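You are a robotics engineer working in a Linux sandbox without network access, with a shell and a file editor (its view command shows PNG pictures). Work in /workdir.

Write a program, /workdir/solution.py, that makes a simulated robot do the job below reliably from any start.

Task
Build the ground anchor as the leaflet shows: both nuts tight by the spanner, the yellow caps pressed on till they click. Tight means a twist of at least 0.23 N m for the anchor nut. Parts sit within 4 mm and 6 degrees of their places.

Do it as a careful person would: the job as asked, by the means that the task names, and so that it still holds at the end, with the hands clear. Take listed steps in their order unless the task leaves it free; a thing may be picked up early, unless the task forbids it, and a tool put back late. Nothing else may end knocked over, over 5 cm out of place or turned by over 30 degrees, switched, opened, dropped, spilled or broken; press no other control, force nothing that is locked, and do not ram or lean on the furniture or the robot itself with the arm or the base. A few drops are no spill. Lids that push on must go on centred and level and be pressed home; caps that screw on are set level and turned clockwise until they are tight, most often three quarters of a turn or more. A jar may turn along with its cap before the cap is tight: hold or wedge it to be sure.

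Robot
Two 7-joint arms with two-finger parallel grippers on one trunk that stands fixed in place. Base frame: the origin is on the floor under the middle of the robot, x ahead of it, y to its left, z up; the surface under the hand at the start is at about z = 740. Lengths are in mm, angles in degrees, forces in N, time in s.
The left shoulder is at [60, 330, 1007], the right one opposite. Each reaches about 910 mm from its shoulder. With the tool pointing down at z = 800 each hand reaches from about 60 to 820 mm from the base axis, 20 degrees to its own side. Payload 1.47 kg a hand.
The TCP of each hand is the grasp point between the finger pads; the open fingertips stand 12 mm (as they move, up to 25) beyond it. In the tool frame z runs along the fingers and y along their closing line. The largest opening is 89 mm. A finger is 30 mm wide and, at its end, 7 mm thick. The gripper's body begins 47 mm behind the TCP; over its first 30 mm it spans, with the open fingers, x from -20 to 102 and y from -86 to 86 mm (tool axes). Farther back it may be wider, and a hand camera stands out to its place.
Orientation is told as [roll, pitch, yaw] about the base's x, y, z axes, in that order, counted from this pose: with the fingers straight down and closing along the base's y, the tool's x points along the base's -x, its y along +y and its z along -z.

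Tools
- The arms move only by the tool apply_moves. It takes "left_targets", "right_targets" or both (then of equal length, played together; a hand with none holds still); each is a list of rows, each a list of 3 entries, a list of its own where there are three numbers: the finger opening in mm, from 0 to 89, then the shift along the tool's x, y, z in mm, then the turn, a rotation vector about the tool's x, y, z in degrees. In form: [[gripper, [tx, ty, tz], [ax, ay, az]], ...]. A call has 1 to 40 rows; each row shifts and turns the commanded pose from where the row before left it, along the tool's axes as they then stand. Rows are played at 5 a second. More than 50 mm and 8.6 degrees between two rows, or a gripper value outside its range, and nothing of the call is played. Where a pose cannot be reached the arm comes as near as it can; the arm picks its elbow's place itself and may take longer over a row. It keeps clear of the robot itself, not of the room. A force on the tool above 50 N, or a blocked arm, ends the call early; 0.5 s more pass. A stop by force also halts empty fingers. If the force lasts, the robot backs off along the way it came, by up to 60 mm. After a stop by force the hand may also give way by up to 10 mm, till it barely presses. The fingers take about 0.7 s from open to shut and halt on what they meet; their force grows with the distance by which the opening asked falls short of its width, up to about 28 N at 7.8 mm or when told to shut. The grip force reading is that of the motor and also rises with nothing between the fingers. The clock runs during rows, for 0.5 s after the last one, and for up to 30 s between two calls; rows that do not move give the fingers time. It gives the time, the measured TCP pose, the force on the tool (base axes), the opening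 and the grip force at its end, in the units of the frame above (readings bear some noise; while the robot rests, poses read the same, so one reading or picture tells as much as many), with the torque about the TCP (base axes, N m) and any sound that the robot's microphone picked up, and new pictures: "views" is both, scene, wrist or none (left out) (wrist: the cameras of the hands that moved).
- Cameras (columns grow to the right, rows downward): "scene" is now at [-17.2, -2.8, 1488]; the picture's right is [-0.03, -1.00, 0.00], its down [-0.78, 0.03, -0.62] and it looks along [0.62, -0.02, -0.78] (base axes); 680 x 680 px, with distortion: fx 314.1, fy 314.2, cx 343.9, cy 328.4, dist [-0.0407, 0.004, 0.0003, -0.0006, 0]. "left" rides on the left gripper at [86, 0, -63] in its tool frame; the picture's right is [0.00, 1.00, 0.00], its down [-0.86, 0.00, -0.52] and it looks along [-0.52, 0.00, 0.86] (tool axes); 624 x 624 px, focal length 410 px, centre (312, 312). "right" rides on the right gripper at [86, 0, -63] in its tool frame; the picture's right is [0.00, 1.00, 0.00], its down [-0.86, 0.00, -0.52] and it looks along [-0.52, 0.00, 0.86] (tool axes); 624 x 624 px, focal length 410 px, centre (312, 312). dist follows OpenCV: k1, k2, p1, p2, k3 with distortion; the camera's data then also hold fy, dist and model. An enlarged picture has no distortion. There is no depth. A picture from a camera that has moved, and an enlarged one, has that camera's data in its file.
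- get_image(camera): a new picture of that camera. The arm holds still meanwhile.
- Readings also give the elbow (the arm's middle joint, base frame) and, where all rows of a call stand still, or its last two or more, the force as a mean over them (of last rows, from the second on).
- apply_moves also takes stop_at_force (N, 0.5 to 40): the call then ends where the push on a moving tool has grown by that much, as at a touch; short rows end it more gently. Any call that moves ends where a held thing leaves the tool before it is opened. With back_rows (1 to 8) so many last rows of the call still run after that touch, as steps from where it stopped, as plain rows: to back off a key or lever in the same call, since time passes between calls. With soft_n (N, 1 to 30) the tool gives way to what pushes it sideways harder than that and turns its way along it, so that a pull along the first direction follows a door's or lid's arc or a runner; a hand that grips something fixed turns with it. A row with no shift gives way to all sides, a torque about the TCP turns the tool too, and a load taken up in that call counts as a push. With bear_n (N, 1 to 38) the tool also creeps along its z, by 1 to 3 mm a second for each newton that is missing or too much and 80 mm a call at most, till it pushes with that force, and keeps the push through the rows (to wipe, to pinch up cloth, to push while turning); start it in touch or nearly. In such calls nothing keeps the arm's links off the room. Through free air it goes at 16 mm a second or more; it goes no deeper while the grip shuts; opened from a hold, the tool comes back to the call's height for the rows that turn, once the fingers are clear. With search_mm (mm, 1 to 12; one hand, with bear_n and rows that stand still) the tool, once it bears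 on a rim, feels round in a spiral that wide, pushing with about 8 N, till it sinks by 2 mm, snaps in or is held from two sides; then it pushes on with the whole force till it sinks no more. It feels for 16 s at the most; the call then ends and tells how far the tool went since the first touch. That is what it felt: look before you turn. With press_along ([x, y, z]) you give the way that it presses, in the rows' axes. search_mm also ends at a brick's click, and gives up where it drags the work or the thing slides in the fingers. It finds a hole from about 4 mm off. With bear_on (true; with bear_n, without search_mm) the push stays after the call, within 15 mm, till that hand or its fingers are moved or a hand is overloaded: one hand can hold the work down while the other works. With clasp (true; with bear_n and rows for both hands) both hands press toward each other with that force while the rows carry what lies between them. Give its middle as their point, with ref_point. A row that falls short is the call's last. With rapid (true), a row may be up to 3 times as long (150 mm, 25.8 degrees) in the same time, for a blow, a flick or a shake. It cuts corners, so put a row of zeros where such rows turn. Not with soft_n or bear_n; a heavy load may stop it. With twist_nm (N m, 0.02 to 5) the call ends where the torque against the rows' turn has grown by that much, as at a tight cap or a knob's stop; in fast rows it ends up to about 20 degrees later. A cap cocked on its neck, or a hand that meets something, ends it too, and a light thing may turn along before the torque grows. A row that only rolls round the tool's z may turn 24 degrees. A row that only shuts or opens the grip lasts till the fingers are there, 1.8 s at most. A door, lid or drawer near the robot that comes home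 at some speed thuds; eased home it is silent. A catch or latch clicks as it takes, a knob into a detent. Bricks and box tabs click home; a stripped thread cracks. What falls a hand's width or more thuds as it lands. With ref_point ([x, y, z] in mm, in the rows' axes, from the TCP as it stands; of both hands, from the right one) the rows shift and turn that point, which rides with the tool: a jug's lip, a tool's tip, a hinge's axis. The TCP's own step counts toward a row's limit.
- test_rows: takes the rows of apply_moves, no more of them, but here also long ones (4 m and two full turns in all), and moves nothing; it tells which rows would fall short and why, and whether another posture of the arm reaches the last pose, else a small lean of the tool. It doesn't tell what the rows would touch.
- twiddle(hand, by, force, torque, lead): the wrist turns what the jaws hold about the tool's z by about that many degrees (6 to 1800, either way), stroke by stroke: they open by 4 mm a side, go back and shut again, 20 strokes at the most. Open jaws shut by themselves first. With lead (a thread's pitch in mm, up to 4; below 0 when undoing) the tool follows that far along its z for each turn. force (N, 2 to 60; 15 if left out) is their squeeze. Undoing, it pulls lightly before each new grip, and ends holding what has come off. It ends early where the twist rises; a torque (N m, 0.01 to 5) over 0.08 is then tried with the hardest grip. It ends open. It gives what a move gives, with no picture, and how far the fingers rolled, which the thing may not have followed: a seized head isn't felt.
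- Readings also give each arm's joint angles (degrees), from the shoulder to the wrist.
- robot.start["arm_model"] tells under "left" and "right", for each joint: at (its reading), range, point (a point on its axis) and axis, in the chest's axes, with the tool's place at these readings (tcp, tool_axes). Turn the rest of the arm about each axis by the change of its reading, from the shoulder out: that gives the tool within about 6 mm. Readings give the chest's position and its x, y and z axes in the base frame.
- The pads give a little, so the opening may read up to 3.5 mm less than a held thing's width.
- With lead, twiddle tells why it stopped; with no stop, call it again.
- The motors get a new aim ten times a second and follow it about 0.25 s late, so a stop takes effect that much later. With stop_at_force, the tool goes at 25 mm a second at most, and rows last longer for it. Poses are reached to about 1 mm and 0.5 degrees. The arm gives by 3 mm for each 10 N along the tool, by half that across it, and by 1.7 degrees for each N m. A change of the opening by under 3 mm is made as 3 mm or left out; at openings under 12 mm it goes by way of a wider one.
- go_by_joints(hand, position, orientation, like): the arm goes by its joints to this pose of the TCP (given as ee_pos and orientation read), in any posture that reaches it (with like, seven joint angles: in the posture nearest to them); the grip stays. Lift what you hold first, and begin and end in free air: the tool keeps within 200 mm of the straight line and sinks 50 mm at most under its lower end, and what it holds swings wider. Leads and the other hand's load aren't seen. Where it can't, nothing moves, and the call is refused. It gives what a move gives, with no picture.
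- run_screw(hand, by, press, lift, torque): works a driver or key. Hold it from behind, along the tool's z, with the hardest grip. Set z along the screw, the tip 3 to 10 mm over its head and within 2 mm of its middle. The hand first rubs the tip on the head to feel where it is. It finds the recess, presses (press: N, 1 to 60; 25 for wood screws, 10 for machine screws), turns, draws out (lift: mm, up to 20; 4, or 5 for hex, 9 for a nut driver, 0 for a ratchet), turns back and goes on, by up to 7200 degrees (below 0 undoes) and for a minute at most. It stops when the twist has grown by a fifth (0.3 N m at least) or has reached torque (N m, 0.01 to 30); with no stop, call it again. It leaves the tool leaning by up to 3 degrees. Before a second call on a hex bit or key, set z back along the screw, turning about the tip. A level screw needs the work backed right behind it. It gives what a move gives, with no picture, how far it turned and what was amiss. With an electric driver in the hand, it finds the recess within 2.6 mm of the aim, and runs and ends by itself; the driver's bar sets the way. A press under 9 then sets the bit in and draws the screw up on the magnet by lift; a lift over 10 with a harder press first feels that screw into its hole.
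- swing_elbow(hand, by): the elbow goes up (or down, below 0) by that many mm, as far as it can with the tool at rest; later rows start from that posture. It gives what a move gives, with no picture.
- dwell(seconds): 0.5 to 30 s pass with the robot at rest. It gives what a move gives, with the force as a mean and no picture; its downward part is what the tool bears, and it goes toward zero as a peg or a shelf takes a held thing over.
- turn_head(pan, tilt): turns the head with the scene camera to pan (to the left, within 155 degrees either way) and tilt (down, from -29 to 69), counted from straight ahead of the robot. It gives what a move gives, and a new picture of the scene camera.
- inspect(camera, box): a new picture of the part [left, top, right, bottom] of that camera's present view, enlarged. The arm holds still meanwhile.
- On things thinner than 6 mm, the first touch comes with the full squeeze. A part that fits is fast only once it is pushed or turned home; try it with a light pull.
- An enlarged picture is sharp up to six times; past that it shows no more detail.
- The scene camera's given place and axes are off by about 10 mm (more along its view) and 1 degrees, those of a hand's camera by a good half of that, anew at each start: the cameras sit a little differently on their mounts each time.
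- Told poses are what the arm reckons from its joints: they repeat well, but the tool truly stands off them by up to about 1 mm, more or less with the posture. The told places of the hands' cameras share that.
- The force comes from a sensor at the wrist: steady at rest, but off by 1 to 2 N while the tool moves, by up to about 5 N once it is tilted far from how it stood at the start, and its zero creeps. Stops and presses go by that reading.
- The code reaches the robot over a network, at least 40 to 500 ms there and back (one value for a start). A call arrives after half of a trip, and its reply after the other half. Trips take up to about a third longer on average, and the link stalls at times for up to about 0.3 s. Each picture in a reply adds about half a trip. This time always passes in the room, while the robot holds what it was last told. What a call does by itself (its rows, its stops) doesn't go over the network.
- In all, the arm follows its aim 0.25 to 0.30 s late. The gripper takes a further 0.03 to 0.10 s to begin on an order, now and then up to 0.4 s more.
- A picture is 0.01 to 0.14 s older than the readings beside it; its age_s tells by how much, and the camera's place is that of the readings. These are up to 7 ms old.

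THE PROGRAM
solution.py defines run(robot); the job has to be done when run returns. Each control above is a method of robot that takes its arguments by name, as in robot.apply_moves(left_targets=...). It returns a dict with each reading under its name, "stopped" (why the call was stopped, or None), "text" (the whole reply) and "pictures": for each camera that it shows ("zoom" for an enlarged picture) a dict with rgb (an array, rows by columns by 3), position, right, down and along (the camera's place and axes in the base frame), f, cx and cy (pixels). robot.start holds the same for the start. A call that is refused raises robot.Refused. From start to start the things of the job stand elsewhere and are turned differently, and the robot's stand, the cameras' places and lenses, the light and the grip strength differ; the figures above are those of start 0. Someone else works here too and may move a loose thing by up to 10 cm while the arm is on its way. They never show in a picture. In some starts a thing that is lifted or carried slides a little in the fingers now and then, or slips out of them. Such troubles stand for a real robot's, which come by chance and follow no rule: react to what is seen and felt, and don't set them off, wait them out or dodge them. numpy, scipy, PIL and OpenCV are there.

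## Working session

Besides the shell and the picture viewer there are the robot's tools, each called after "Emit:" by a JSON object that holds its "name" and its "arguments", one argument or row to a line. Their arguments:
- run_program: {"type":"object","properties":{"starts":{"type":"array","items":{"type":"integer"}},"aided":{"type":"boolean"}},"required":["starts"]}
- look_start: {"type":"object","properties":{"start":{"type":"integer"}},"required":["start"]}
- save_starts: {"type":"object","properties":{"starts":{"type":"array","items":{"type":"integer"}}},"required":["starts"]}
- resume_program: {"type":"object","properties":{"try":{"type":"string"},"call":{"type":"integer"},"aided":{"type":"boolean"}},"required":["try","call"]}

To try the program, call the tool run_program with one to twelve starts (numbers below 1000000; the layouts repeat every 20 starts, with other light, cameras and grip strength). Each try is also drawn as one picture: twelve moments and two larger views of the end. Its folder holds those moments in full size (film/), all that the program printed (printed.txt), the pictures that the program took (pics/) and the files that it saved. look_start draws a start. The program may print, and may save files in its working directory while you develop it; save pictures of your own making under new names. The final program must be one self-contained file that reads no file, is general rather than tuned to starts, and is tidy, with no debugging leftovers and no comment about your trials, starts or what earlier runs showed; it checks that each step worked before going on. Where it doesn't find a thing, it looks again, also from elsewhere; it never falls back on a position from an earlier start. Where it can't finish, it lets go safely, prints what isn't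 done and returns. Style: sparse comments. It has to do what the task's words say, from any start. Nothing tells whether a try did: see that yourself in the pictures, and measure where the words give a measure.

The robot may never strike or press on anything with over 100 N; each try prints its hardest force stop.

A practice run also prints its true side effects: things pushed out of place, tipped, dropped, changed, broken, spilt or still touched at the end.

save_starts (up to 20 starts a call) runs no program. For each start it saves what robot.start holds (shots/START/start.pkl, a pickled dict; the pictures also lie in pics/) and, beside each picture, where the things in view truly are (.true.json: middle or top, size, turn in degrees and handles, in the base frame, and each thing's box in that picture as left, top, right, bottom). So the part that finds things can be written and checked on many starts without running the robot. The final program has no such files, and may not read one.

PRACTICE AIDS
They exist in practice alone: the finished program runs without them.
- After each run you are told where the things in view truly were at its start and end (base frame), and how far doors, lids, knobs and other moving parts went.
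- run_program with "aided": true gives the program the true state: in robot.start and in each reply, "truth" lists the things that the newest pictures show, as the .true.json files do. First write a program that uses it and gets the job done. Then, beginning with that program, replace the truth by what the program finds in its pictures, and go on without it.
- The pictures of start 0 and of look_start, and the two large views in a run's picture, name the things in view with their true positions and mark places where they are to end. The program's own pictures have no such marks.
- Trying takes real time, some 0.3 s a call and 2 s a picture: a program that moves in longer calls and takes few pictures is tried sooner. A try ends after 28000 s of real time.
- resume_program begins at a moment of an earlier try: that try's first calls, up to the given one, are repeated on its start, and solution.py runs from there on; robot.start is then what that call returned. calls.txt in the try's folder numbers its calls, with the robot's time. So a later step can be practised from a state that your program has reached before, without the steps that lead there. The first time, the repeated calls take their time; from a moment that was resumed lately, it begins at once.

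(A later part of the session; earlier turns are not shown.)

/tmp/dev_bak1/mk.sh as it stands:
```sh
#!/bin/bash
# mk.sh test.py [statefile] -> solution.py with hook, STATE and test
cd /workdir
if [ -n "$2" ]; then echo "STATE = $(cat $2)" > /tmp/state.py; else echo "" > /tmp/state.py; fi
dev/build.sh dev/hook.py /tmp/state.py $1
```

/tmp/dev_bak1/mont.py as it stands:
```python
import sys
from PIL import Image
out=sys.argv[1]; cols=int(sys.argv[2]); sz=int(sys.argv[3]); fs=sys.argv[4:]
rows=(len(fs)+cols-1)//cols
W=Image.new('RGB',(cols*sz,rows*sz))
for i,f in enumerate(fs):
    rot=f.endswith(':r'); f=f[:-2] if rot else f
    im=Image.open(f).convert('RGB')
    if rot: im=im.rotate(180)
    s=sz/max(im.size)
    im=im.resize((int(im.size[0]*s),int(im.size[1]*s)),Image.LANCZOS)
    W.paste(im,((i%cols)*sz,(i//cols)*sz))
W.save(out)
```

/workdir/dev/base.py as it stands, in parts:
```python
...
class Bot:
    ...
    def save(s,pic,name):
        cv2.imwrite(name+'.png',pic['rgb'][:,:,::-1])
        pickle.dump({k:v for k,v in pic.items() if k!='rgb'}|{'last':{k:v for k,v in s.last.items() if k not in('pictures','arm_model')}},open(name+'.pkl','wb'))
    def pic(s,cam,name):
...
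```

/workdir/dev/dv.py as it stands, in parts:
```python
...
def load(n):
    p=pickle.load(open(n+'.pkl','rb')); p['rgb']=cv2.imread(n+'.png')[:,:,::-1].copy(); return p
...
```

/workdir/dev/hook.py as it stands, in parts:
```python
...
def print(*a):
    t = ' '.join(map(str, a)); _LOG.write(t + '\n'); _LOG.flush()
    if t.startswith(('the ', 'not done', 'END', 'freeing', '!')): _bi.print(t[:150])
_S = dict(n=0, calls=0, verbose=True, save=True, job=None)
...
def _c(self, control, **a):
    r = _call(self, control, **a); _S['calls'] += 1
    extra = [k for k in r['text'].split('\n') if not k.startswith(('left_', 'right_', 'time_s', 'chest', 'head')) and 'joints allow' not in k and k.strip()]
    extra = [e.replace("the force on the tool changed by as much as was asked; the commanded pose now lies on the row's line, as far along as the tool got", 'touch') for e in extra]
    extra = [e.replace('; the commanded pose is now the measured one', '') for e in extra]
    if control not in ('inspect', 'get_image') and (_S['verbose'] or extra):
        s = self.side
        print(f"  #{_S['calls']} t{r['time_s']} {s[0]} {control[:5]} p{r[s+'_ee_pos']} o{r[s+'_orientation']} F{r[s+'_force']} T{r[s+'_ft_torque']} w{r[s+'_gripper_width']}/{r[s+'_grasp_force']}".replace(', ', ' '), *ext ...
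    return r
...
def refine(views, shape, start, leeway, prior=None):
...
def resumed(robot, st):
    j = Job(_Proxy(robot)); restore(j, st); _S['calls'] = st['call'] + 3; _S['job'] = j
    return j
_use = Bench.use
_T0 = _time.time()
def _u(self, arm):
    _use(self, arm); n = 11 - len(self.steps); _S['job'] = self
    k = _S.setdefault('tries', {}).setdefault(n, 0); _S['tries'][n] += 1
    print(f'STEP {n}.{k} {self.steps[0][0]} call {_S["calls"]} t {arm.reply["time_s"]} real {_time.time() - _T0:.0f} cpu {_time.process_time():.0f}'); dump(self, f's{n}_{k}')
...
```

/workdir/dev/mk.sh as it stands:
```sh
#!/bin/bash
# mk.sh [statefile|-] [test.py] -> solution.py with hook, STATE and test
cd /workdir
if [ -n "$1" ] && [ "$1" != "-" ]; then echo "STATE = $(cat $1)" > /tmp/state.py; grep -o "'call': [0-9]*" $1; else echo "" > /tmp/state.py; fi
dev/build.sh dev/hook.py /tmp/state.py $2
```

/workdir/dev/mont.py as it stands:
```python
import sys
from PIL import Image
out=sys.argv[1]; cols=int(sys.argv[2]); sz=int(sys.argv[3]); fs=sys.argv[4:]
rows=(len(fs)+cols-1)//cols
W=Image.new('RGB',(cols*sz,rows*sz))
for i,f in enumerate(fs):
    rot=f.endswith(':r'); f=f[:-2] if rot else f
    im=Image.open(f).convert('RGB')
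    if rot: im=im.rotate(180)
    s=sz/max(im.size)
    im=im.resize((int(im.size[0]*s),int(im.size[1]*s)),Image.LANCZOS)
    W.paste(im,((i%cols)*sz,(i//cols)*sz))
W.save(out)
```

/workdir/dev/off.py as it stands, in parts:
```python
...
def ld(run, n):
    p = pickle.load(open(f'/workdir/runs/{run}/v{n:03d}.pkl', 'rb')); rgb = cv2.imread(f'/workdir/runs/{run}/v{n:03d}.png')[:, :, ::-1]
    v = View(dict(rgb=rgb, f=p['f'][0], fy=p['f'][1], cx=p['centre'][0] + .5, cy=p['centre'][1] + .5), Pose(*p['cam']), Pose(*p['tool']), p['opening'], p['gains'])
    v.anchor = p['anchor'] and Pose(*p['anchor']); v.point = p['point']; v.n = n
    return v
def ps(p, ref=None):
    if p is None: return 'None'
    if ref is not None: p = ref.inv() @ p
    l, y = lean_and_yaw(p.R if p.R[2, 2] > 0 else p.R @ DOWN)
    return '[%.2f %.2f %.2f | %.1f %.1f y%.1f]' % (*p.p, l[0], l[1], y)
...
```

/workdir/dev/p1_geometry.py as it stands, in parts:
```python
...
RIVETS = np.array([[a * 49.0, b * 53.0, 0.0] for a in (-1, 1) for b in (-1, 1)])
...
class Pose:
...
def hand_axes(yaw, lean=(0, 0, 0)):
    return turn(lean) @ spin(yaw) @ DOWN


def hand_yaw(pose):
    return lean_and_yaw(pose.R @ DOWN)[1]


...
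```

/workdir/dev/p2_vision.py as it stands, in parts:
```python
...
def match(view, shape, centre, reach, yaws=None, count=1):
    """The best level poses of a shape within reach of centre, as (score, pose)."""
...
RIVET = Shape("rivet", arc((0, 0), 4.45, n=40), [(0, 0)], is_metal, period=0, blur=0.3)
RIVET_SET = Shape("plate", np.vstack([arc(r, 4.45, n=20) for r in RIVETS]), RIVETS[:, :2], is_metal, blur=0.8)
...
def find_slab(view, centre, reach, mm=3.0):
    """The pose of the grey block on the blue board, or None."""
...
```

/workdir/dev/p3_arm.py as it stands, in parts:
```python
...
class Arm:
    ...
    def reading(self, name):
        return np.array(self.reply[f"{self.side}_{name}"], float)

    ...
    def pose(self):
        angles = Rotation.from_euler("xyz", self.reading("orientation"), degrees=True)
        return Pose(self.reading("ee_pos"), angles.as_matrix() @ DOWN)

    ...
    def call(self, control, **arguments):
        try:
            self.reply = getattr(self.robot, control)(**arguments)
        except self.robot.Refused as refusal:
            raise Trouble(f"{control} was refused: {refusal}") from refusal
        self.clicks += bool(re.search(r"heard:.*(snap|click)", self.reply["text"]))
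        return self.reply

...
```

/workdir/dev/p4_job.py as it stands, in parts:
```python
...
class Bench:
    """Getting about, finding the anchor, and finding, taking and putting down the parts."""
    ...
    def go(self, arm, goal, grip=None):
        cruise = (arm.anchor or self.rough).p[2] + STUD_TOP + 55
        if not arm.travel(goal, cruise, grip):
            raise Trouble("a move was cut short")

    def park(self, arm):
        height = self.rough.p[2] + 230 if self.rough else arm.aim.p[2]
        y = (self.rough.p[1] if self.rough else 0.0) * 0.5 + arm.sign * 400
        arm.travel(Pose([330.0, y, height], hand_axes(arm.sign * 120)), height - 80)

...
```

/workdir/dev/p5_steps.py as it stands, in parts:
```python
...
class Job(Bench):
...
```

View /tmp/m.png

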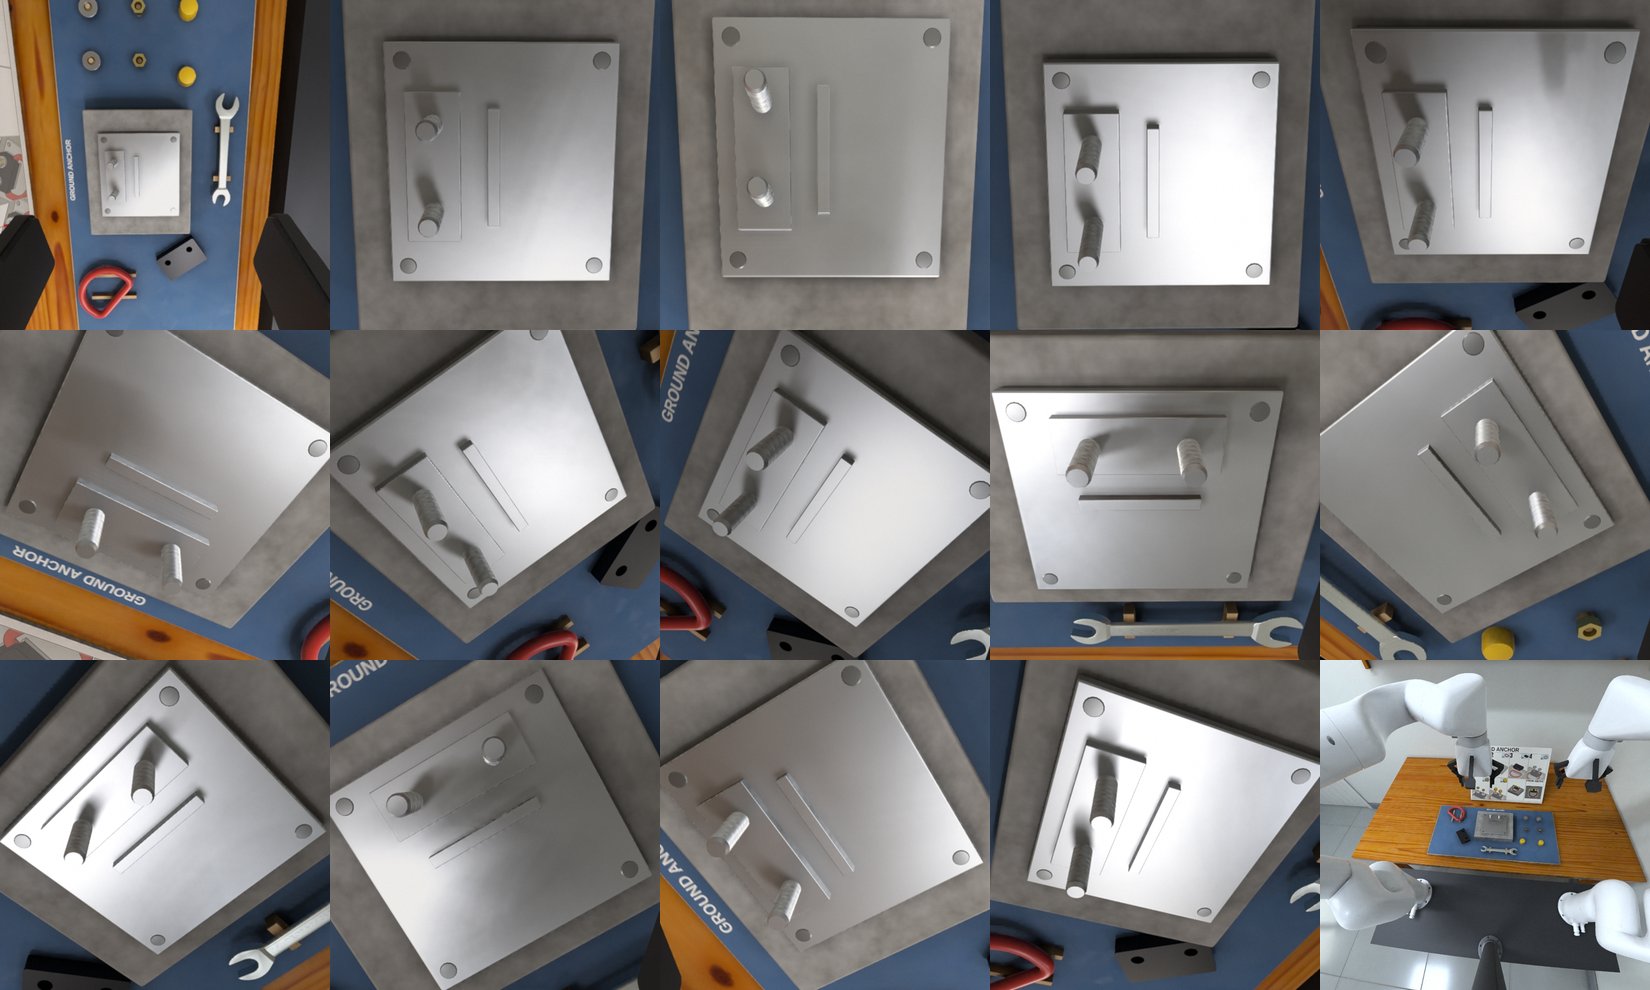

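```bash
cd /workdir; cat > /tmp/a.py <<'EOF'
exec(open('/workdir/dev/off.py').read())
for run,n0,true in (('018_start28',1,(411,20)),('018_start26',1,(411,20)),):
  print(run)
  v=ld(run,n0); sl=find_slab(v,[*true,786],(220,240),2.); print('slab',ps(sl))
  for n in range(n0+1,n0+14):
    v=ld(run,n); an=Pose(v.point)
    f=match(v,RIVET_SET,an.p,22,(-8,8)); o=[]
    for k,pt in enumerate(f[0][1](RIVETS)):
        for sc,st in match(v,RIVET,pt,3.5):
            p,s=refine([v],RIVET,st,(3,.01,.01)); o.append('%.1f,%.1f %.2f/%.2f'%(*(p.p-pt)[:2],sc,s))
    print(n,an.p,'%.2f'%f[0][0],ps(f[0][1]),' | '.join(o))
EOF
python3 /tmp/a.py; grep -c . runs/018_start24/log.txt; grep -A40 "STEP 4.0" runs/018_start32/log.txt | cut -c1-150 | head -40
```

```text
018_start28
slab [421.00 18.00 786.00 | 0.0 0.0 y0.0]
2 [421.   18.  792.7] 0.23 [415.40 28.40 792.70 | 0.0 0.0 y-6.9] 1.0,-4.0 0.16/0.15 | 2.4,1.5 0.20/0.16 | 2.5,4.0 0.19/0.18 | 0.3,0.3 0.77/0.82
3 [421.   18.  792.7] 0.22 [417.80 17.20 792.70 | 0.0 0.0 y-3.4] -0.2,-3.2 0.12/0.19 | 1.0,-0.0 0.19/0.32 | 0.6,0.3 0.16/0.14 | -0.0,0.3 0.70/0.77
4 [421.   18.  792.7] 0.28 [412.20 23.60 792.70 | 0.0 0.0 y2.3] -0.0,0.5 0.74/0.80 | -0.3,0.1 0.20/0.31 | -2.0,-2.3 0.13/0.16 | -0.5,-0.3 0.54/0.52
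5 [421.   18.  792.7] 0.28 [411.40 23.60 792.70 | 0.0 0.0 y0.0] -4.1,-3.5 0.15/0.25 | 0.6,-0.2 0.70/0.85 | 0.2,0.9 0.26/0.24 | 2.5,0.8 0.39/0.38
6 [421.   18.  792.7] 0.24 [414.60 19.60 792.70 | 0.0 0.0 y-2.3] 0.2,-4.9 0.06/0.13 | -1.5,0.6 0.21/0.28 | 1.8,-0.3 0.15/0.14 | -0.4,0.1 0.73/0.88
7 [421.   18.  792.7] 0.26 [413.80 19.60 792.70 | 0.0 0.0 y3.4] 2.6,-4.5 0.10/0.12 | 0.8,0.1 0.79/1.00 | -0.6,-3.6 0.24/0.28 | -1.9,-0.6 0.39/0.43
8 [421.   18.  792.7] 0.26 [405.80 23.60 792.70 | 0.0 0.0 y-5.7] -1.2,-1.7 0.16/0.26 | 1.3,1.0 0.76/0.82 | 1.5,3.5 0.06/0.00 | 1.0,4.0 0.20/0.47
9 [421.   18.  792.7] 0.23 [416.20 14.00 792.70 | 0.0 0.0 y-8.0] -0.7,0.0 0.63/0.62 | -3.3,3.3 0.06/0.00 | 2.2,0.1 0.15/0.19 | -0.3,-0.2 0.20/0.10
10 [421.   18.  792.7] 0.25 [405.00 14.00 792.70 | 0.0 0.0 y8.0] -1.4,-0.2 0.16/0.22 | -0.4,-1.7 0.12/0.17 | -0.3,0.1 0.68/0.73 | -3.4,-2.7 0.15/0.22
11 [421.   18.  792.7] 0.27 [419.40 34.00 792.70 | 0.0 0.0 y6.9] -3.5,-5.5 0.07/0.17 | 0.1,-0.1 0.77/1.00 | -0.7,3.1 0.26/0.10 | 3.0,1.5 0.25/0.16
12 [421.   18.  792.7] 0.21 [404.20 25.20 792.70 | 0.0 0.0 y8.0] -0.2,-0.0 0.68/0.60 | 0.2,0.5 0.21/0.18 | -3.3,-2.8 0.07/0.05 | -3.7,3.7 0.21/0.15
13 [421.   18.  792.7] 0.26 [407.40 16.40 792.70 | 0.0 0.0 y8.0] -0.1,0.4 0.70/0.60 | 1.0,0.3 0.16/0.19 | -0.4,-0.3 0.16/0.19 | 1.2,1.9 0.15/0.20
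14 [421.   18.  792.7] 0.26 [406.60 18.00 792.70 | 0.0 0.0 y-8.0] 1.5,3.8 0.22/0.15 | -0.3,0.3 0.75/0.95 | 2.6,-0.2 0.17/0.10 | -0.4,-1.7 0.21/0.15
018_start26
slab [417.00 14.00 786.00 | 0.0 0.0 y0.0]
2 [416.   16.  792.7] 0.26 [408.00 19.20 792.70 | 0.0 0.0 y-8.0] -1.1,-0.0 0.19/0.16 | 3.9,-0.8 0.16/0.16 | -0.7,-0.2 0.18/0.15 | 0.3,0.0 0.86/1.00
3 [416.   16.  792.7] 0.26 [407.20 15.20 792.70 | 0.0 0.0 y8.0] 4.5,0.9 0.21/0.22 | -0.5,-2.5 0.18/0.17 | -0.6,0.3 0.70/0.55 | 0.2,0.0 0.15/0.19
4 [416.   16.  792.7] 0.30 [425.60 5.60 792.70 | 0.0 0.0 y-6.9] 0.4,0.0 0.82/0.62 | -3.9,-0.9 0.21/0.32 | -0.2,-1.0 0.16/0.37 | -1.3,-3.7 0.18/0.08
5 [416.   16.  792.7] 0.21 [426.40 15.20 792.70 | 0.0 0.0 y5.7] -1.5,3.7 0.15/0.22 | -0.6,-0.4 0.79/0.50 | -0.1,0.4 0.28/0.15 | -2.9,1.1 0.14/0.18
6 [416.   16.  792.7] 0.19 [414.40 1.60 792.70 | 0.0 0.0 y8.0] 1.0,3.8 0.13/0.00 | 1.8,0.0 0.15/0.12 | 1.7,3.4 0.18/0.15 | -0.8,0.4 0.62/0.50
7 [416.   16.  792.7] 0.20 [406.40 13.60 792.70 | 0.0 0.0 y2.3] 4.2,0.5 0.15/0.40 | -4.3,-3.4 0.15/0.15 | -0.1,-0.6 0.59/0.40 | -1.7,2.6 0.20/0.20
8 [416.   16.  792.7] 0.28 [413.60 15.20 792.70 | 0.0 0.0 y4.6] 1.2,-0.2 0.18/0.36 | 0.2,-2.9 0.10/0.16 | -2.4,2.0 0.66/0.47 | -0.0,0.3 0.62/0.88
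9 [416.   16.  792.7] 0.20 [412.00 -5.60 792.70 | 0.0 0.0 y-5.7] -0.9,0.8 0.35/0.33 | 0.1,-0.6 0.18/0.15 | 2.7,-0.9 0.13/0.40 | -0.6,3.1 0.25/0.31
10 [416.   16.  792.7] 0.19 [421.60 31.20 792.70 | 0.0 0.0 y8.0] 1.1,2.8 0.14/0.20 | 0.1,0.1 0.68/0.47 | 0.9,-0.1 0.18/0.16 | -4.1,-2.4 0.09/0.27
11 [416.   16.  792.7] 0.27 [413.60 29.60 792.70 | 0.0 0.0 y8.0] 0.0,0.0 0.78/0.52 | -0.2,-3.8 0.20/0.15 | -1.2,2.6 0.27/0.20 | 1.3,-1.6 0.11/0.02
12 [416.   16.  792.7] 0.21 [399.20 1.60 792.70 | 0.0 0.0 y-5.7] 1.1,2.8 0.28/0.34 | -0.5,-2.3 0.20/0.17 | -3.4,-3.8 0.17/0.16 | -0.8,-0.7 0.76/1.00
13 [416.   16.  792.7] 0.27 [405.60 2.40 792.70 | 0.0 0.0 y-8.0] 1.6,2.5 0.13/0.17 | 0.5,0.4 0.83/0.50 | -1.0,1.6 0.17/0.04 | 1.0,-0.3 0.31/0.53
14 [416.   16.  792.7] 0.25 [397.60 17.60 792.70 | 0.0 0.0 y0.0] -0.8,2.7 0.17/0.23 | 0.1,-0.3 0.15/0.18 | 2.3,-2.0 0.21/0.15 | -0.3,0.1 0.83/1.00
537
STEP 4.0 the left nut run down call 115 t 209.2 real 178 cpu 9
  #116 t213.7 r apply p[513.7 -183.2 998.8] o[0.1 22.1 -90.1] F[0.1 0.0 0.1] T[-0.02 -0.01 -0.02] w88.7/0.1
    v44 nut [510.26 -144.47 769.01 | -0.0 0.0 y-0.0] sup 0.71 col True
  #118 t219.3 r apply p[510.4 -144.4 813.0] o[0.1 -0.2 179.9] F[0.3 -0.1 0.3] T[0.01 0.04 -0.01] w26.8/0.0
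    v45 nut [510.88 -144.62 765.82 | 0.1 0.1 y-0.0] sup 1.00 col True tool [-0.68 0.26 -47.18 | -0.0 0.2 y-179.9]
  #120 t220.6 r apply p[510.8 -145.0 798.4] o[0.1 -0.2 179.9] F[0.1 0.0 0.1] T[-0.01 0.01 -0.01] w26.8/0.0
  #121 t222.3 r apply p[511.2 -144.5 784.3] o[0.1 -0.2 179.9] F[0.1 0.0 -0.2] T[-0.01 -0.01 0.0] w26.8/0.0
  #122 t224.2 r apply p[511.3 -144.6 784.5] o[-0.4 -0.3 179.9] F[0.1 -0.2 0.0] T[0.02 0.01 -0.01] w16.7/23.4
  #123 t225.2 r apply p[510.2 -145.1 798.3] o[-0.5 -0.3 179.9] F[0.2 0.0 -0.1] T[-0.02 0.0 -0.01] w16.7/23.9
  #124 t228.3 r apply p[530.1 42.6 869.7] o[-0.6 -0.1 -180.0] F[0.2 0.1 -0.1] T[-0.03 0.02 -0.01] w16.7/24.1
    v46 studs [545.30 20.37 826.35 | -0.0 -0.0 y0.1] sup 0.47 col True tool [-15.25 22.74 -43.06 | 0.7 0.1 y-179.9]
  SIGHT studs None
  #126 t230.1 r apply p[509.8 42.4 869.3] o[-0.1 0.1 -180.0] F[0.2 -0.1 -0.1] T[0.01 0.02 -0.01] w16.7/24.5
    v47 studs [545.23 20.58 826.27 | -0.0 -0.0 y-0.2] sup 0.36 col True tool [-35.37 21.99 -42.99 | 0.3 -0.1 y179.8]
  SIGHT studs None
  #128 t234.0 r apply p[514.3 28.7 1031.2] o[-0.2 20.2 -90.0] F[0.1 0.1 0.0] T[-0.03 -0.01 -0.02] w16.7/24.2
  #130 t236.0 r apply p[515.8 36.9 928.2] o[0.1 -0.1 -89.9] F[-0.2 0.0 0.1] T[0.0 -0.02 -0.01] w16.7/23.9
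  #132 t239.2 r apply p[503.4 41.4 928.6] o[0.1 0.0 -150.0] F[-0.1 0.1 -0.2] T[-0.02 -0.03 -0.01] w16.7/23.9
  #134 t242.4 r apply p[500.7 54.7 928.1] o[-0.1 0.0 150.1] F[0.1 -0.1 0.1] T[0.01 0.01 -0.01] w16.7/23.9
the left nut run down: the rivets could not be made out
  #136 t244.3 r apply p[500.5 54.2 958.9] o[-0.1 0.0 150.1] F[0.2 0.2 0.0] T[-0.04 0.02 0.0] w16.7/24.1
  #137 t247.5 r apply p[510.6 -144.8 800.9] o[-0.2 -0.3 179.6] F[0.3 0.1 0.2] T[-0.02 0.03 0.0] w16.7/23.5
    v52 nut [510.80 -144.47 780.46 | 0.2 -0.4 y-0.4] sup 0.76 col True tool [-0.33 -0.20 -20.44 | 0.2 0.8 y-180.0]
  SLID 1.91 [-0.33 -0.20 -20.44 | 0.2 0.8 y-180.0]
  #139 t248.8 r apply p[510.3 -144.9 796.7] o[-0.2 -0.8 179.6] F[0.1 0.1 0.0] T[-0.02 0.0 -0.01] w16.7/23.5
  #140 t251.0 r apply p[510.5 -144.8 788.7] o[-0.2 -0.8 -179.9] F[1.4 0.2 -0.3] T[0.0 0.01 -0.01] w16.7/24.2 stopped in row 7 (right hand): touch
  #141 t252.7 r apply p[509.9 -145.0 788.9] o[-0.2 -0.8 -179.9] F[0.3 0.1 0.2] T[-0.02 0.03 -0.01] w24.3/0.0
  #142 t254.2 r apply p[509.9 -144.7 818.9] o[-0.2 -0.8 -179.9] F[0.2 -0.1 0.0] T[0.0 0.02 -0.01] w24.3/0.1
STEP 4.1 the left nut run down call 142 t 254.2 real 224 cpu 10
  #143 t258.2 r apply p[514.4 28.7 1031.5] o[-0.1 19.8 -89.9] F[0.2 0.0 0.2] T[-0.02 0.03 -0.01] w24.3/0.0
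  #145 t260.6 r apply p[512.2 13.1 929.1] o[0.0 -0.1 -90.0] F[0.1 0.1 0.1] T[-0.02 0.02 -0.01] w24.3/0.0
  #147 t265.1 r apply p[542.2 39.9 897.1] o[0.0 -0.1 179.9] F[0.2 0.2 0.2] T[-0.05 0.01 -0.01] w60.4/0.0
    v55 nut [546.34 39.29 820.33 | -0.3 0.2 y6.8] sup 0.22 col False tool [-4.33 0.80 -76.76 | 0.4 -0.1 y-173.1]
    v55 nut [546.19 43.42 823.29 | -0.3 0.9 y50.4] sup 0.26 col False tool [-4.16 -3.34 -73.81 | 0.4 -0.8 y-129.5]
  #149 t268.6 r apply p[545.8 38.2 897.5] o[0.0 0.0 -110.0] F[0.3 0.0 0.1] T[-0.01 0.03 -0.01] w60.4/0.1
    v56 nut [547.55 41.90 821.38 | 0.1 0.2 y44.1] sup 0.30 col False tool [-3.97 0.41 -76.13 | -0.2 -0.0 y154.2]
    v56 nut [543.39 44.83 823.12 | 0.8 1.0 y29.4] sup 0.25 col False tool [-5.30 -4.51 -74.39 | -1.2 0.3 y139.5]
  #151 t272.2 r apply p[548.5 41.9 897.8] o[0.1 0.1 -40.1] F[0.3 0.1 0.2] T[-0.02 0.03 0.0] w60.4/0.1
    v57 nut [544.24 42.26 823.78 | -0.5 1.0 y64.9] sup 0.22 col False tool [-3.30 -2.68 -74.02 | -1.2 0.3 y105.0]
    v57 nut [543.11 40.42 827.12 | 0.2 0.1 y29.7] sup 0.15 col False tool [-2.99 -4.80 -70.67 | -0.1 0.1 y69.9]
```

```bash
cd /workdir; python3 dev/mont.py /tmp/m.png 5 360 $(for i in $(seq 0 19); do echo shots/$i/pics/000_scene.png; done); sed -n '/^  #3[0-9] /p' runs/018_start27/log.txt | cut -c1-160; grep -m3 -B3 -A3 "cut short" runs/018_start35/log.txt | cut -c1-420 | head -20
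```

```text
  #30 t54.2 l apply p[361.6 20.8 864.8] o[0.1 0.2 90.1] F[0.4 0.3 -3.1] T[-0.02 0.14 0.0] w14.7/27.7
  #32 t55.7 l apply p[361.6 21.7 857.7] o[0.1 1.7 89.1] F[-0.1 0.0 -2.3] T[0.01 0.05 -0.01] w14.7/27.7
  #34 t57.2 l apply p[360.2 21.4 857.9] o[-4.1 1.4 89.0] F[-0.2 -0.1 -2.1] T[0.02 0.05 0.01] w14.7/27.9
  #36 t66.1 l apply p[358.0 19.7 829.3] o[-4.1 1.4 89.0] F[0.0 -0.1 -2.2] T[0.02 0.08 0.0] w14.7/27.7
  #37 t68.7 l apply p[357.6 19.9 823.7] o[-4.1 1.4 89.0] F[-0.2 0.0 -2.4] T[0.0 0.05 0.0] w14.7/28.0 stopped in row 10 (left hand): touch
  #38 t80.3 l apply p[362.4 20.5 819.3] o[-4.0 1.0 88.9] F[-0.1 0.3 -1.7] T[-0.05 0.06 0.0] w14.7/27.6 the left tool went since the first touch: [4.8, 1.4, -3.2
  #39 t82.7 l apply p[362.3 21.2 818.7] o[-4.0 0.9 88.9] F[-0.1 -0.1 -0.2] T[0.02 -0.02 0.0] w23.1/0.1 stops so far: 1, the hardest at 92 N
  #1 t4.6 r apply p[329.5 -440.0 1022.0] o[-0.1 0.0 -120.1] F[0.1 0.0 0.2] T[-0.01 0.02 0.0] w88.7/0.0
  #14 t24.2 l apply p[523.9 -108.5 893.8] o[15.8 1.8 54.3] F[0.0 0.0 0.0] T[0.0 0.0 0.01] w88.7/0.0 left hand out of reach, approached as far as the arm can: row 6 (row 6: the arm is stretched; short by 10.0 mm and 7.0 degrees)
the ring laid in its groove: a move was cut short
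  #15 t25.3 l apply p[523.6 -108.2 901.7] o[15.8 1.8 54.2] F[-0.1 0.0 0.1] T[-0.01 -0.02 -0.01] w88.7/0.1 left hand out of reach, approached as far as the arm can: row 2 (row 2: the arm is stretched; short by 7.0 mm and 0.0 degrees)
  #28 t44.0 l apply p[523.7 -108.5 893.2] o[16.0 1.6 54.1] F[-0.1 0.0 0.1] T[-0.01 -0.02 0.0] w88.7/0.0 left hand out of reach, approached as far as the arm can: row 6 (row 6: the arm is stretched; short by 9.0 mm and 7.0 degrees)
the ring laid in its groove: a move was cut short
  #29 t45.3 l apply p[522.5 -107.4 908.1] o[15.8 1.7 54.0] F[0.0 -0.3 0.1] T[0.04 -0.01 -0.02] w88.7/0.0 left hand out of reach, approached as far as the arm can: row 3 (row 3: the arm is stretched; short by 8.0 mm and 0.0 degrees)
  #42 t64.0 l apply p[524.2 -108.4 892.2] o[16.2 1.8 54.5] F[-0.3 -0.3 -0.2] T[0.04 -0.04 -0.02] w88.7/0.0 left hand out of reach, approached as far as the arm can: row 6 (row 6: the arm is stretched; short by 9.0 mm and 7.0 degrees)
the ring laid in its groove: a move was cut short
  #43 t65.0 l apply p[522.9 -107.4 900.5] o[16.1 1.8 54.4] F[-0.1 -0.2 0.1] T[0.02 -0.02 -0.02] w88.7/0.0 left hand out of reach, approached as far as the arm can: row 2 (row 2: the arm is stretched; short by 8.0 mm and 0.0 degrees)
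  #56 t84.1 l apply p[523.3 -108.6 893.2] o[16.2 1.5 54.5] F[0.2 -0.8 -1.0] T[0.09 0.03 -0.02] w88.7/0.2 left hand out of reach, approached as far as the arm can: row 6 (row 6: the arm is stretched; short by 10.0 mm and 7.0 degrees)
the ring laid in its groove: a move was cut short
```

View /tmp/m.png

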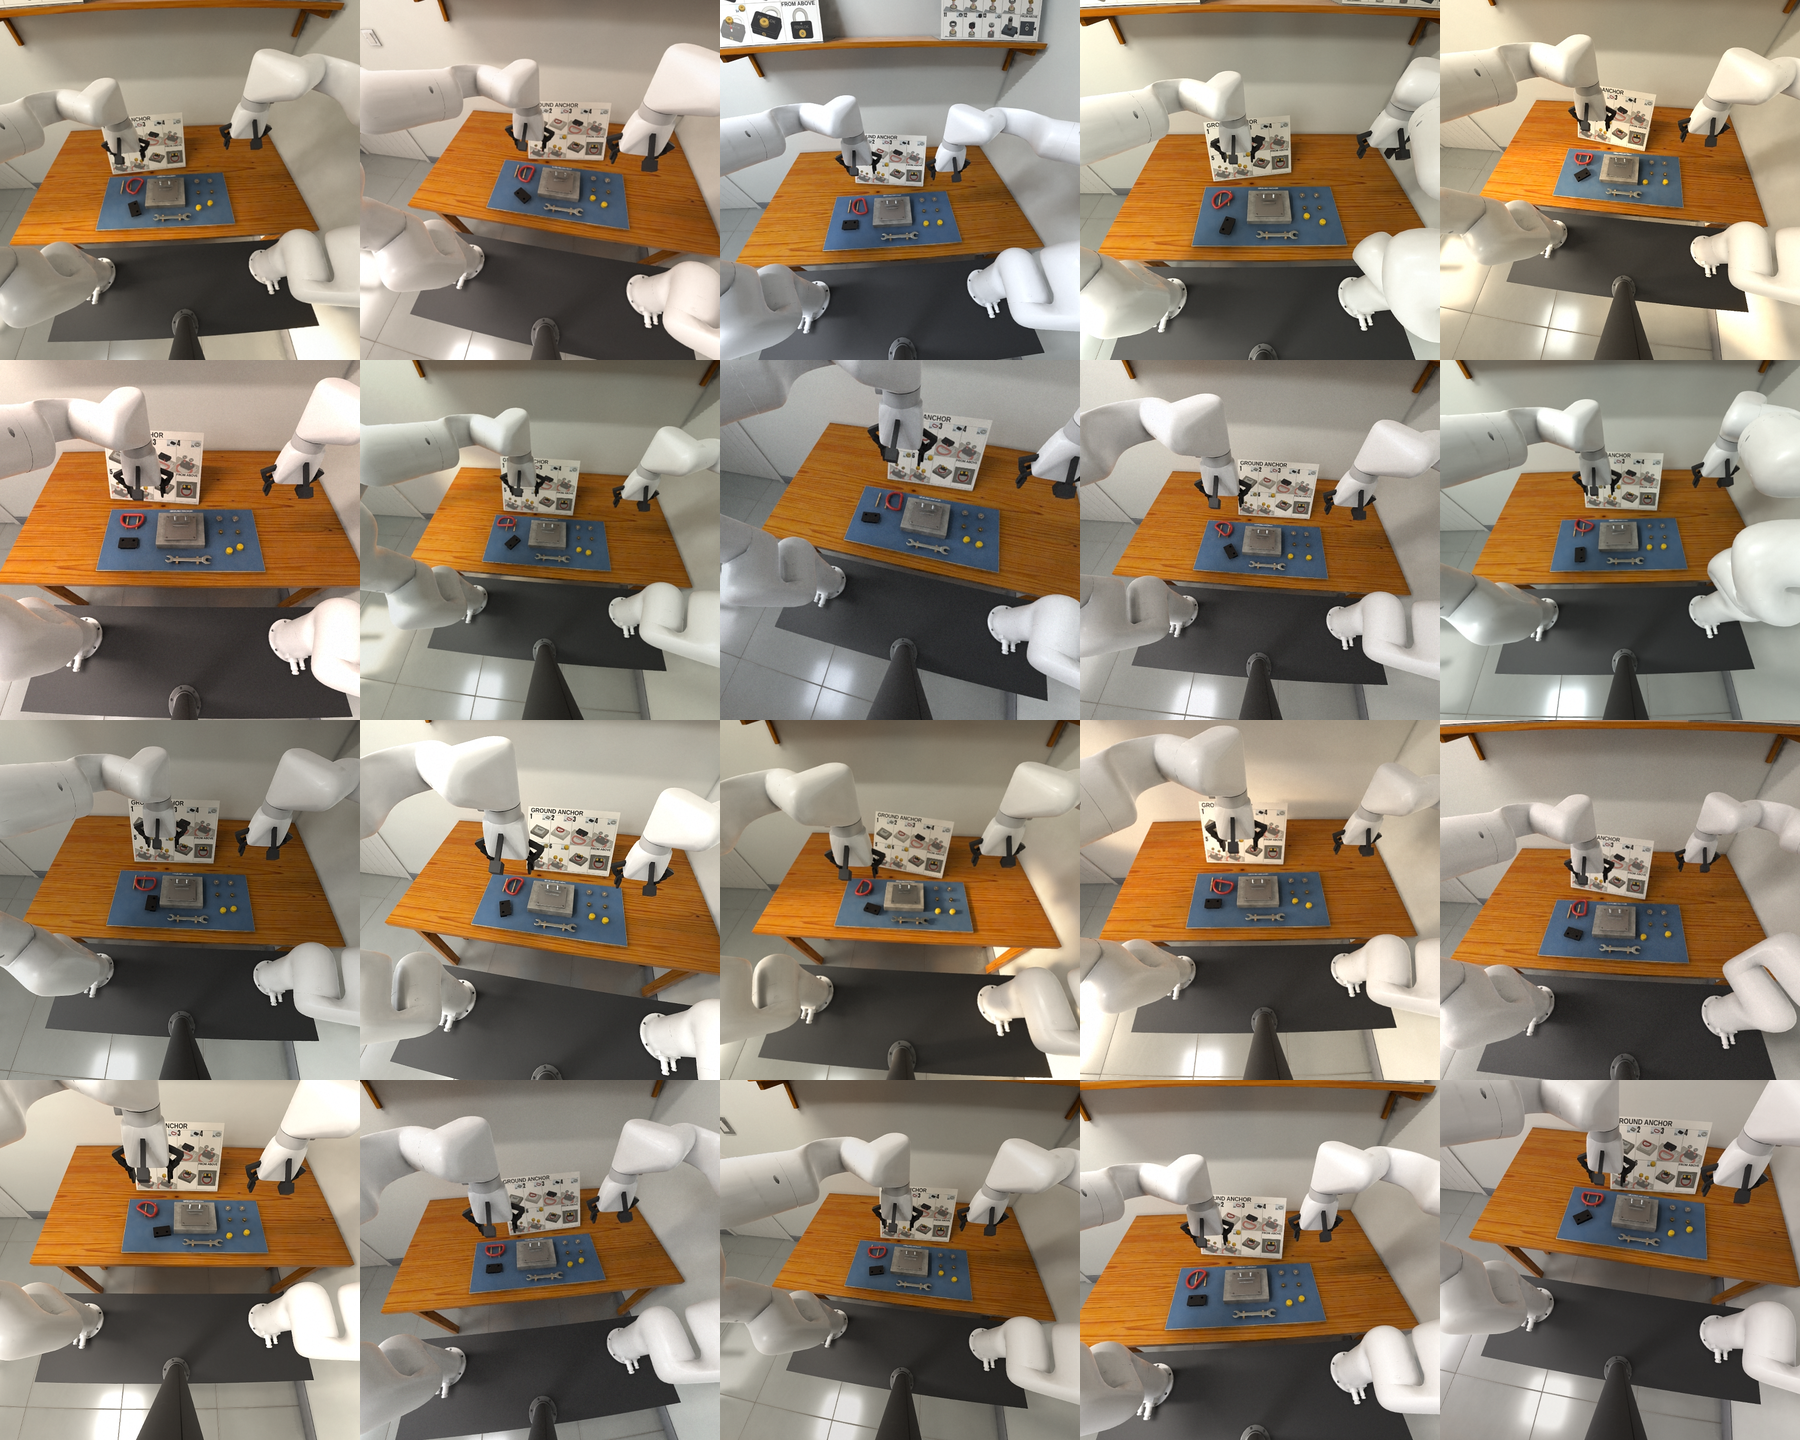

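```bash
cd /workdir; python3 - <<'EOF'
s=open('dev/hook.py').read()
s=s.replace("""/{r[s+'_grasp_force']}".replace""","""/{r[s+'_grasp_force']} E{np.round(r[s+'_elbow']).astype(int).tolist()} J{np.round(r[s+'_joint angles']).astype(int).tolist()}".replace""")
s=s.replace("_use = Bench.use\n","_use = Bench.use\n_init = Job.__init__\ndef _in(self, robot): _init(self, robot); _S['job'] = self\nJob.__init__ = _in\n")
open('dev/hook.py','w').write(s)
import pickle,numpy as np
for i in range(20):
    st=pickle.load(open(f'shots/{i}/start.pkl','rb'))
    print(i,np.round(st['right_ee_pos']),np.round(st['right_elbow']),np.round(st['right_joint angles']),np.round(st['left_elbow']),np.round(st['left_joint angles'])) if i%3==0 else 0
m=st['arm_model']['right']; print(m.keys() if hasattr(m,'keys') else type(m)); print(str(m)[:1500])
EOF
grep -n -B4 "^STEP 6.0" runs/018_start20/log.txt | cut -c1-150; ls runs/018_start20/*.state | tr '\n' ' '; grep -h "^STEP" runs/018_start20/log.txt | head -8
```

```text
0 [ 406. -222. 1088.] [  68. -473. 1268.] [  78.  -35.  -44.  118.  -24.   89. -139.] [  38.  365. 1302.] [  39.  -17.  -15.  124.   -5.   72. -154.]
3 [ 425. -372. 1089.] [  34. -213. 1279.] [-61. -31.  40. 117.  19.  87. 154.] [  91.  310. 1302.] [  29.   -3.    3.  108.    0.   75. -148.]
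6 [ 433. -296. 1016.] [  44. -472. 1268.] [  67.  -34.  -50.  128.  -26.   78. -151.] [  77.  340. 1304.] [  52.   -9.  -23.  115.   -4.   74. -149.]
9 [ 477. -334. 1045.] [  67. -217. 1282.] [-71. -26.  58. 116.  22.  80. 160.] [  92.  309. 1302.] [  29.   -3.    3.  109.    0.   74. -148.]
12 [ 440. -267. 1080.] [ 102. -509. 1241.] [  90.  -43.  -55.  114.  -34.   94. -138.] [  32.  424. 1288.] [  62.  -28.  -23.  120.  -11.   86. -139.]
15 [ 415. -277. 1052.] [  86. -535. 1221.] [  86.  -50.  -52.  123.  -37.   93. -136.] [  55.  333. 1305.] [  38.  -11.    1.  106.    0.   86. -141.]
18 [ 413. -210. 1060.] [  73. -466. 1272.] [  79.  -34.  -46.  121.  -24.   84. -139.] [  74.  341. 1304.] [  49.   -9.  -20.  117.   -3.   71. -150.]
dict_keys(['at', 'range', 'point', 'axis', 'slides', 'tcp', 'tool_axes'])
{'at': [77.98, -35.84, -45.33, 123.56, -24.85, 84.02, -138.61], 'range': [[-175.0, 175.0], [-116.0, 118.0], [-175.0, 175.0], [-3.0, 181.0], [-175.0, 175.0], [-95.0, 178.0], [-175.0, 175.0]], 'point': [[60.0, -330.0, 0.0], [60.0, -330.0, 0.0], [24.3, -497.8, 237.5], [67.0, -476.3, 259.1], [349.5, -270.6, 293.1], [349.5, -270.6, 293.1], [406.6, -220.5, 196.0]], 'axis': [[0.0, 0.0, 1.0], [-0.9781, 0.2083, 0.0], [-0.122, -0.5727, 0.8106], [-0.5675, 0.7103, 0.4165], [0.746, 0.6576, -0.1051], [-0.6614, 0.75, -0.0016], [0.0003, -0.0019, -1.0]], 'slides': [False, False, False, False, False, False, False], 'tcp': [406.6, -220.8, 46.2], 'tool_axes': [[-1.0, -0.0003, -0.0003], [-0.0003, 1.0, -0.0019], [0.0003, -0.0019, -1.0]]}
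162-  #174 t713.8 r twidd p[445.1 48.9 841.1] o[0.4 0.2 -110.8] F[-0.6 -0.1 -0.3] T[0.01 -0.09 -0.01] w26.2/0.0 fingers rolled: 682.0 strokes: 7 stopp
163-    v61 nut [445.33 49.11 822.13 | -0.2 0.1 y-111.4] sup 0.90 col True tool [-0.20 0.00 -18.97 | -0.4 -0.5 y-0.5]
164-  #176 t715.5 r apply p[445.4 48.7 871.9] o[0.5 0.2 -110.9] F[-0.5 0.3 -0.3] T[-0.04 -0.07 -0.01] w26.2/0.1
165-  #177 t719.9 r apply p[366.1 -221.6 997.6] o[0.8 0.6 -116.4] F[-0.6 -0.3 0.1] T[0.05 -0.09 -0.01] w26.2/0.0 the right forearm leant on something,
166:STEP 6.0 the left nut tightened call 177 t 130.9 real 867 cpu 12
runs/018_start20/s0_0.state runs/018_start20/s1_0.state runs/018_start20/s2_0.state runs/018_start20/s3_0.state runs/018_start20/s4_0.state runs/018_start20/s5_0.state runs/018_start20/s6_0.state runs/018_start20/s6_1.state runs/018_start20/s6_2.state runs/018_start20/s6_3.state runs/018_start20/s6_4.state runs/018_start20/s6_5.state STEP 0.0 the ring laid in its groove call 21 t 34.5 real 23 cpu 2
STEP 1.0 the clamp put on call 40 t 84.2 real 66 cpu 3
STEP 2.0 the left washer put on call 80 t 161.3 real 133 cpu 7
STEP 3.0 the right washer put on call 98 t 190.8 real 162 cpu 8
STEP 4.0 the left nut run down call 116 t 218.9 real 192 cpu 9
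STEP 5.0 the right nut run down call 150 t 535.5 real 632 cpu 10
STEP 6.0 the left nut tightened call 177 t 130.9 real 867 cpu 12
STEP 6.1 the left nut tightened call 203 t 769.4 real 923 cpu 17
```

```bash
cd /workdir; cat > dev/t1.py <<'EOF'


def run(robot):
    j = resumed(robot, STATE); arm = j.right; arm.aim = arm.pose
    def show(t): print('!', t, arm.pose.p.round(), round(hand_yaw(arm.pose)), 'E', arm.reading('elbow').round(), arm.reading('joint angles').round())
    show('start')
    arm.call('swing_elbow', hand='right', by=200); show('swung'); print('!', arm.reply['text'][-200:].split('\n')[-1])
    j.park(arm); show('park')
    for p, yaw in (((480, -165, 820), -90), ((445, 92, 870), 180), ((410, -165, 820), 180), ((445, 92, 870), -90), ((340, -165, 820), 150), ((445, 48, 870), 180), ((330, -300, 1020), -120)):
        j.go(arm, Pose(p, hand_axes(yaw))); show('go')
    arm.call('swing_elbow', hand='right', by=200); show('swung')
    arm.call('swing_elbow', hand='right', by=200); show('swung')
    arm.call('swing_elbow', hand='right', by=-30); show('down')
EOF
dev/mk.sh runs/018_start20/s6_0.state dev/t1.py
```

```text
'call': 177
```

Emit:
{"name": "resume_program", "arguments": {
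  "try": "018_start20",
  "call": 176
}}

```text
start 20: the program crashed; ended at 749 s after 12 calls; force stops 0; side effects: none; picture: runs/019_start20/film.png
truly, at the start (base frame, mm): anchor ring middle [471.0, 238.0, 763.0], turned 157.0 degrees; ring clamp middle [335.0, 220.0, 758.0], turned -158.0 degrees; thick washer middle [480.0, -95.0, 760.0], turned -90.0 degrees; thick washer middle [480.0, -165.0, 760.0], turned -90.0 degrees; anchor nut middle [410.0, -95.0, 761.0], turned -90.0 degrees; nut cap middle [327.0, -89.0, 759.0], turned -117.0 degrees; anchor nut middle [410.0, -165.0, 761.0], turned -90.0 degrees; nut cap middle [348.0, -148.0, 759.0], turned -13.0 degrees; anchor slab middle [412.0, 70.0, 789.0], turned -90.0 degrees; fitting spanner middle [280.0, 39.0, 764.0], turned -90.0 degrees; ground anchor board middle [390.0, 70.0, 752.0], turned -90.0 degrees; anchor leaflet middle [677.0, 176.0, 873.0], turned -85.0 degrees
truly, at the end (base frame, mm): anchor ring middle [393.0, 69.0, 799.0], turned -91.0 degrees; ring clamp middle [435.0, 71.0, 805.0], turned -90.0 degrees; thick washer middle [445.0, 93.0, 813.0], turned -156.0 degrees; thick washer middle [445.0, 49.0, 813.0], turned -161.0 degrees; anchor nut middle [445.0, 92.0, 819.0], turned -142.0 degrees; nut cap middle [327.0, -89.0, 759.0], turned -117.0 degrees; anchor nut middle [445.0, 48.0, 819.0], turned -21.0 degrees; nut cap middle [348.0, -148.0, 759.0], turned -13.0 degrees; fitting spanner middle [281.0, 39.0, 764.0], turned -90.0 degrees; anchor slab middle [413.0, 70.0, 789.0], turned -90.0 degrees; ground anchor board middle [390.0, 70.0, 752.0], turned -90.0 degrees
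! start [445.  49. 871.] -111 E [ 308. -351. 1170.] [163. -55. -99. 105. -57.  74.  11.]
! swung [445.  49. 871.] -111 E [ 245. -305. 1239.] [ 174.  -33. -121.  107.  -33.   59.   -2.]
! head pan, tilt: [14.2, 51.5]
! park [ 362. -254. 1000.] -117 E [  50. -545. 1213.] [ 77. -53. -46. 139. -35.  85. -14.]
! go [ 480. -164.  821.] -90 E [ 218. -451. 1228.] [ 128.  -39. -102.  128.  -50.   54.  -33.]
! go [445.  92. 871.] -180 E [ 297. -301. 1184.] [ 175.  -49. -110.   97.  -49.   70.   77.]
! go [ 410. -166.  820.] -180 E [ 194. -493. 1217.] [115. -44. -89. 141. -56.  57.  66.]
! go [445.  92. 871.] -90 E [ 321. -315. 1149.] [ 172.  -59. -100.   96.  -60.   78.   -8.]
! go [ 340. -165.  820.] 150 E [ 145. -492. 1242.] [102. -39. -75. 154. -52.  51.  98.]
! go [444.  48. 870.] -180 E [ 280. -332. 1208.] [ 166.  -44. -109.  106.  -46.   66.   74.]
Traceback (most recent call last):
  File "solution.py", line 1335, in run
    j.go(arm, Pose(p, hand_axes(yaw))); show('go')
    ~~~~^^^^^^^^^^^^^^^^^^^^^^^^^^^^^^
  File "solution.py", line 654, in go
    raise Trouble("a move was cut short")
<run_path>.Trouble: a move was cut short
```

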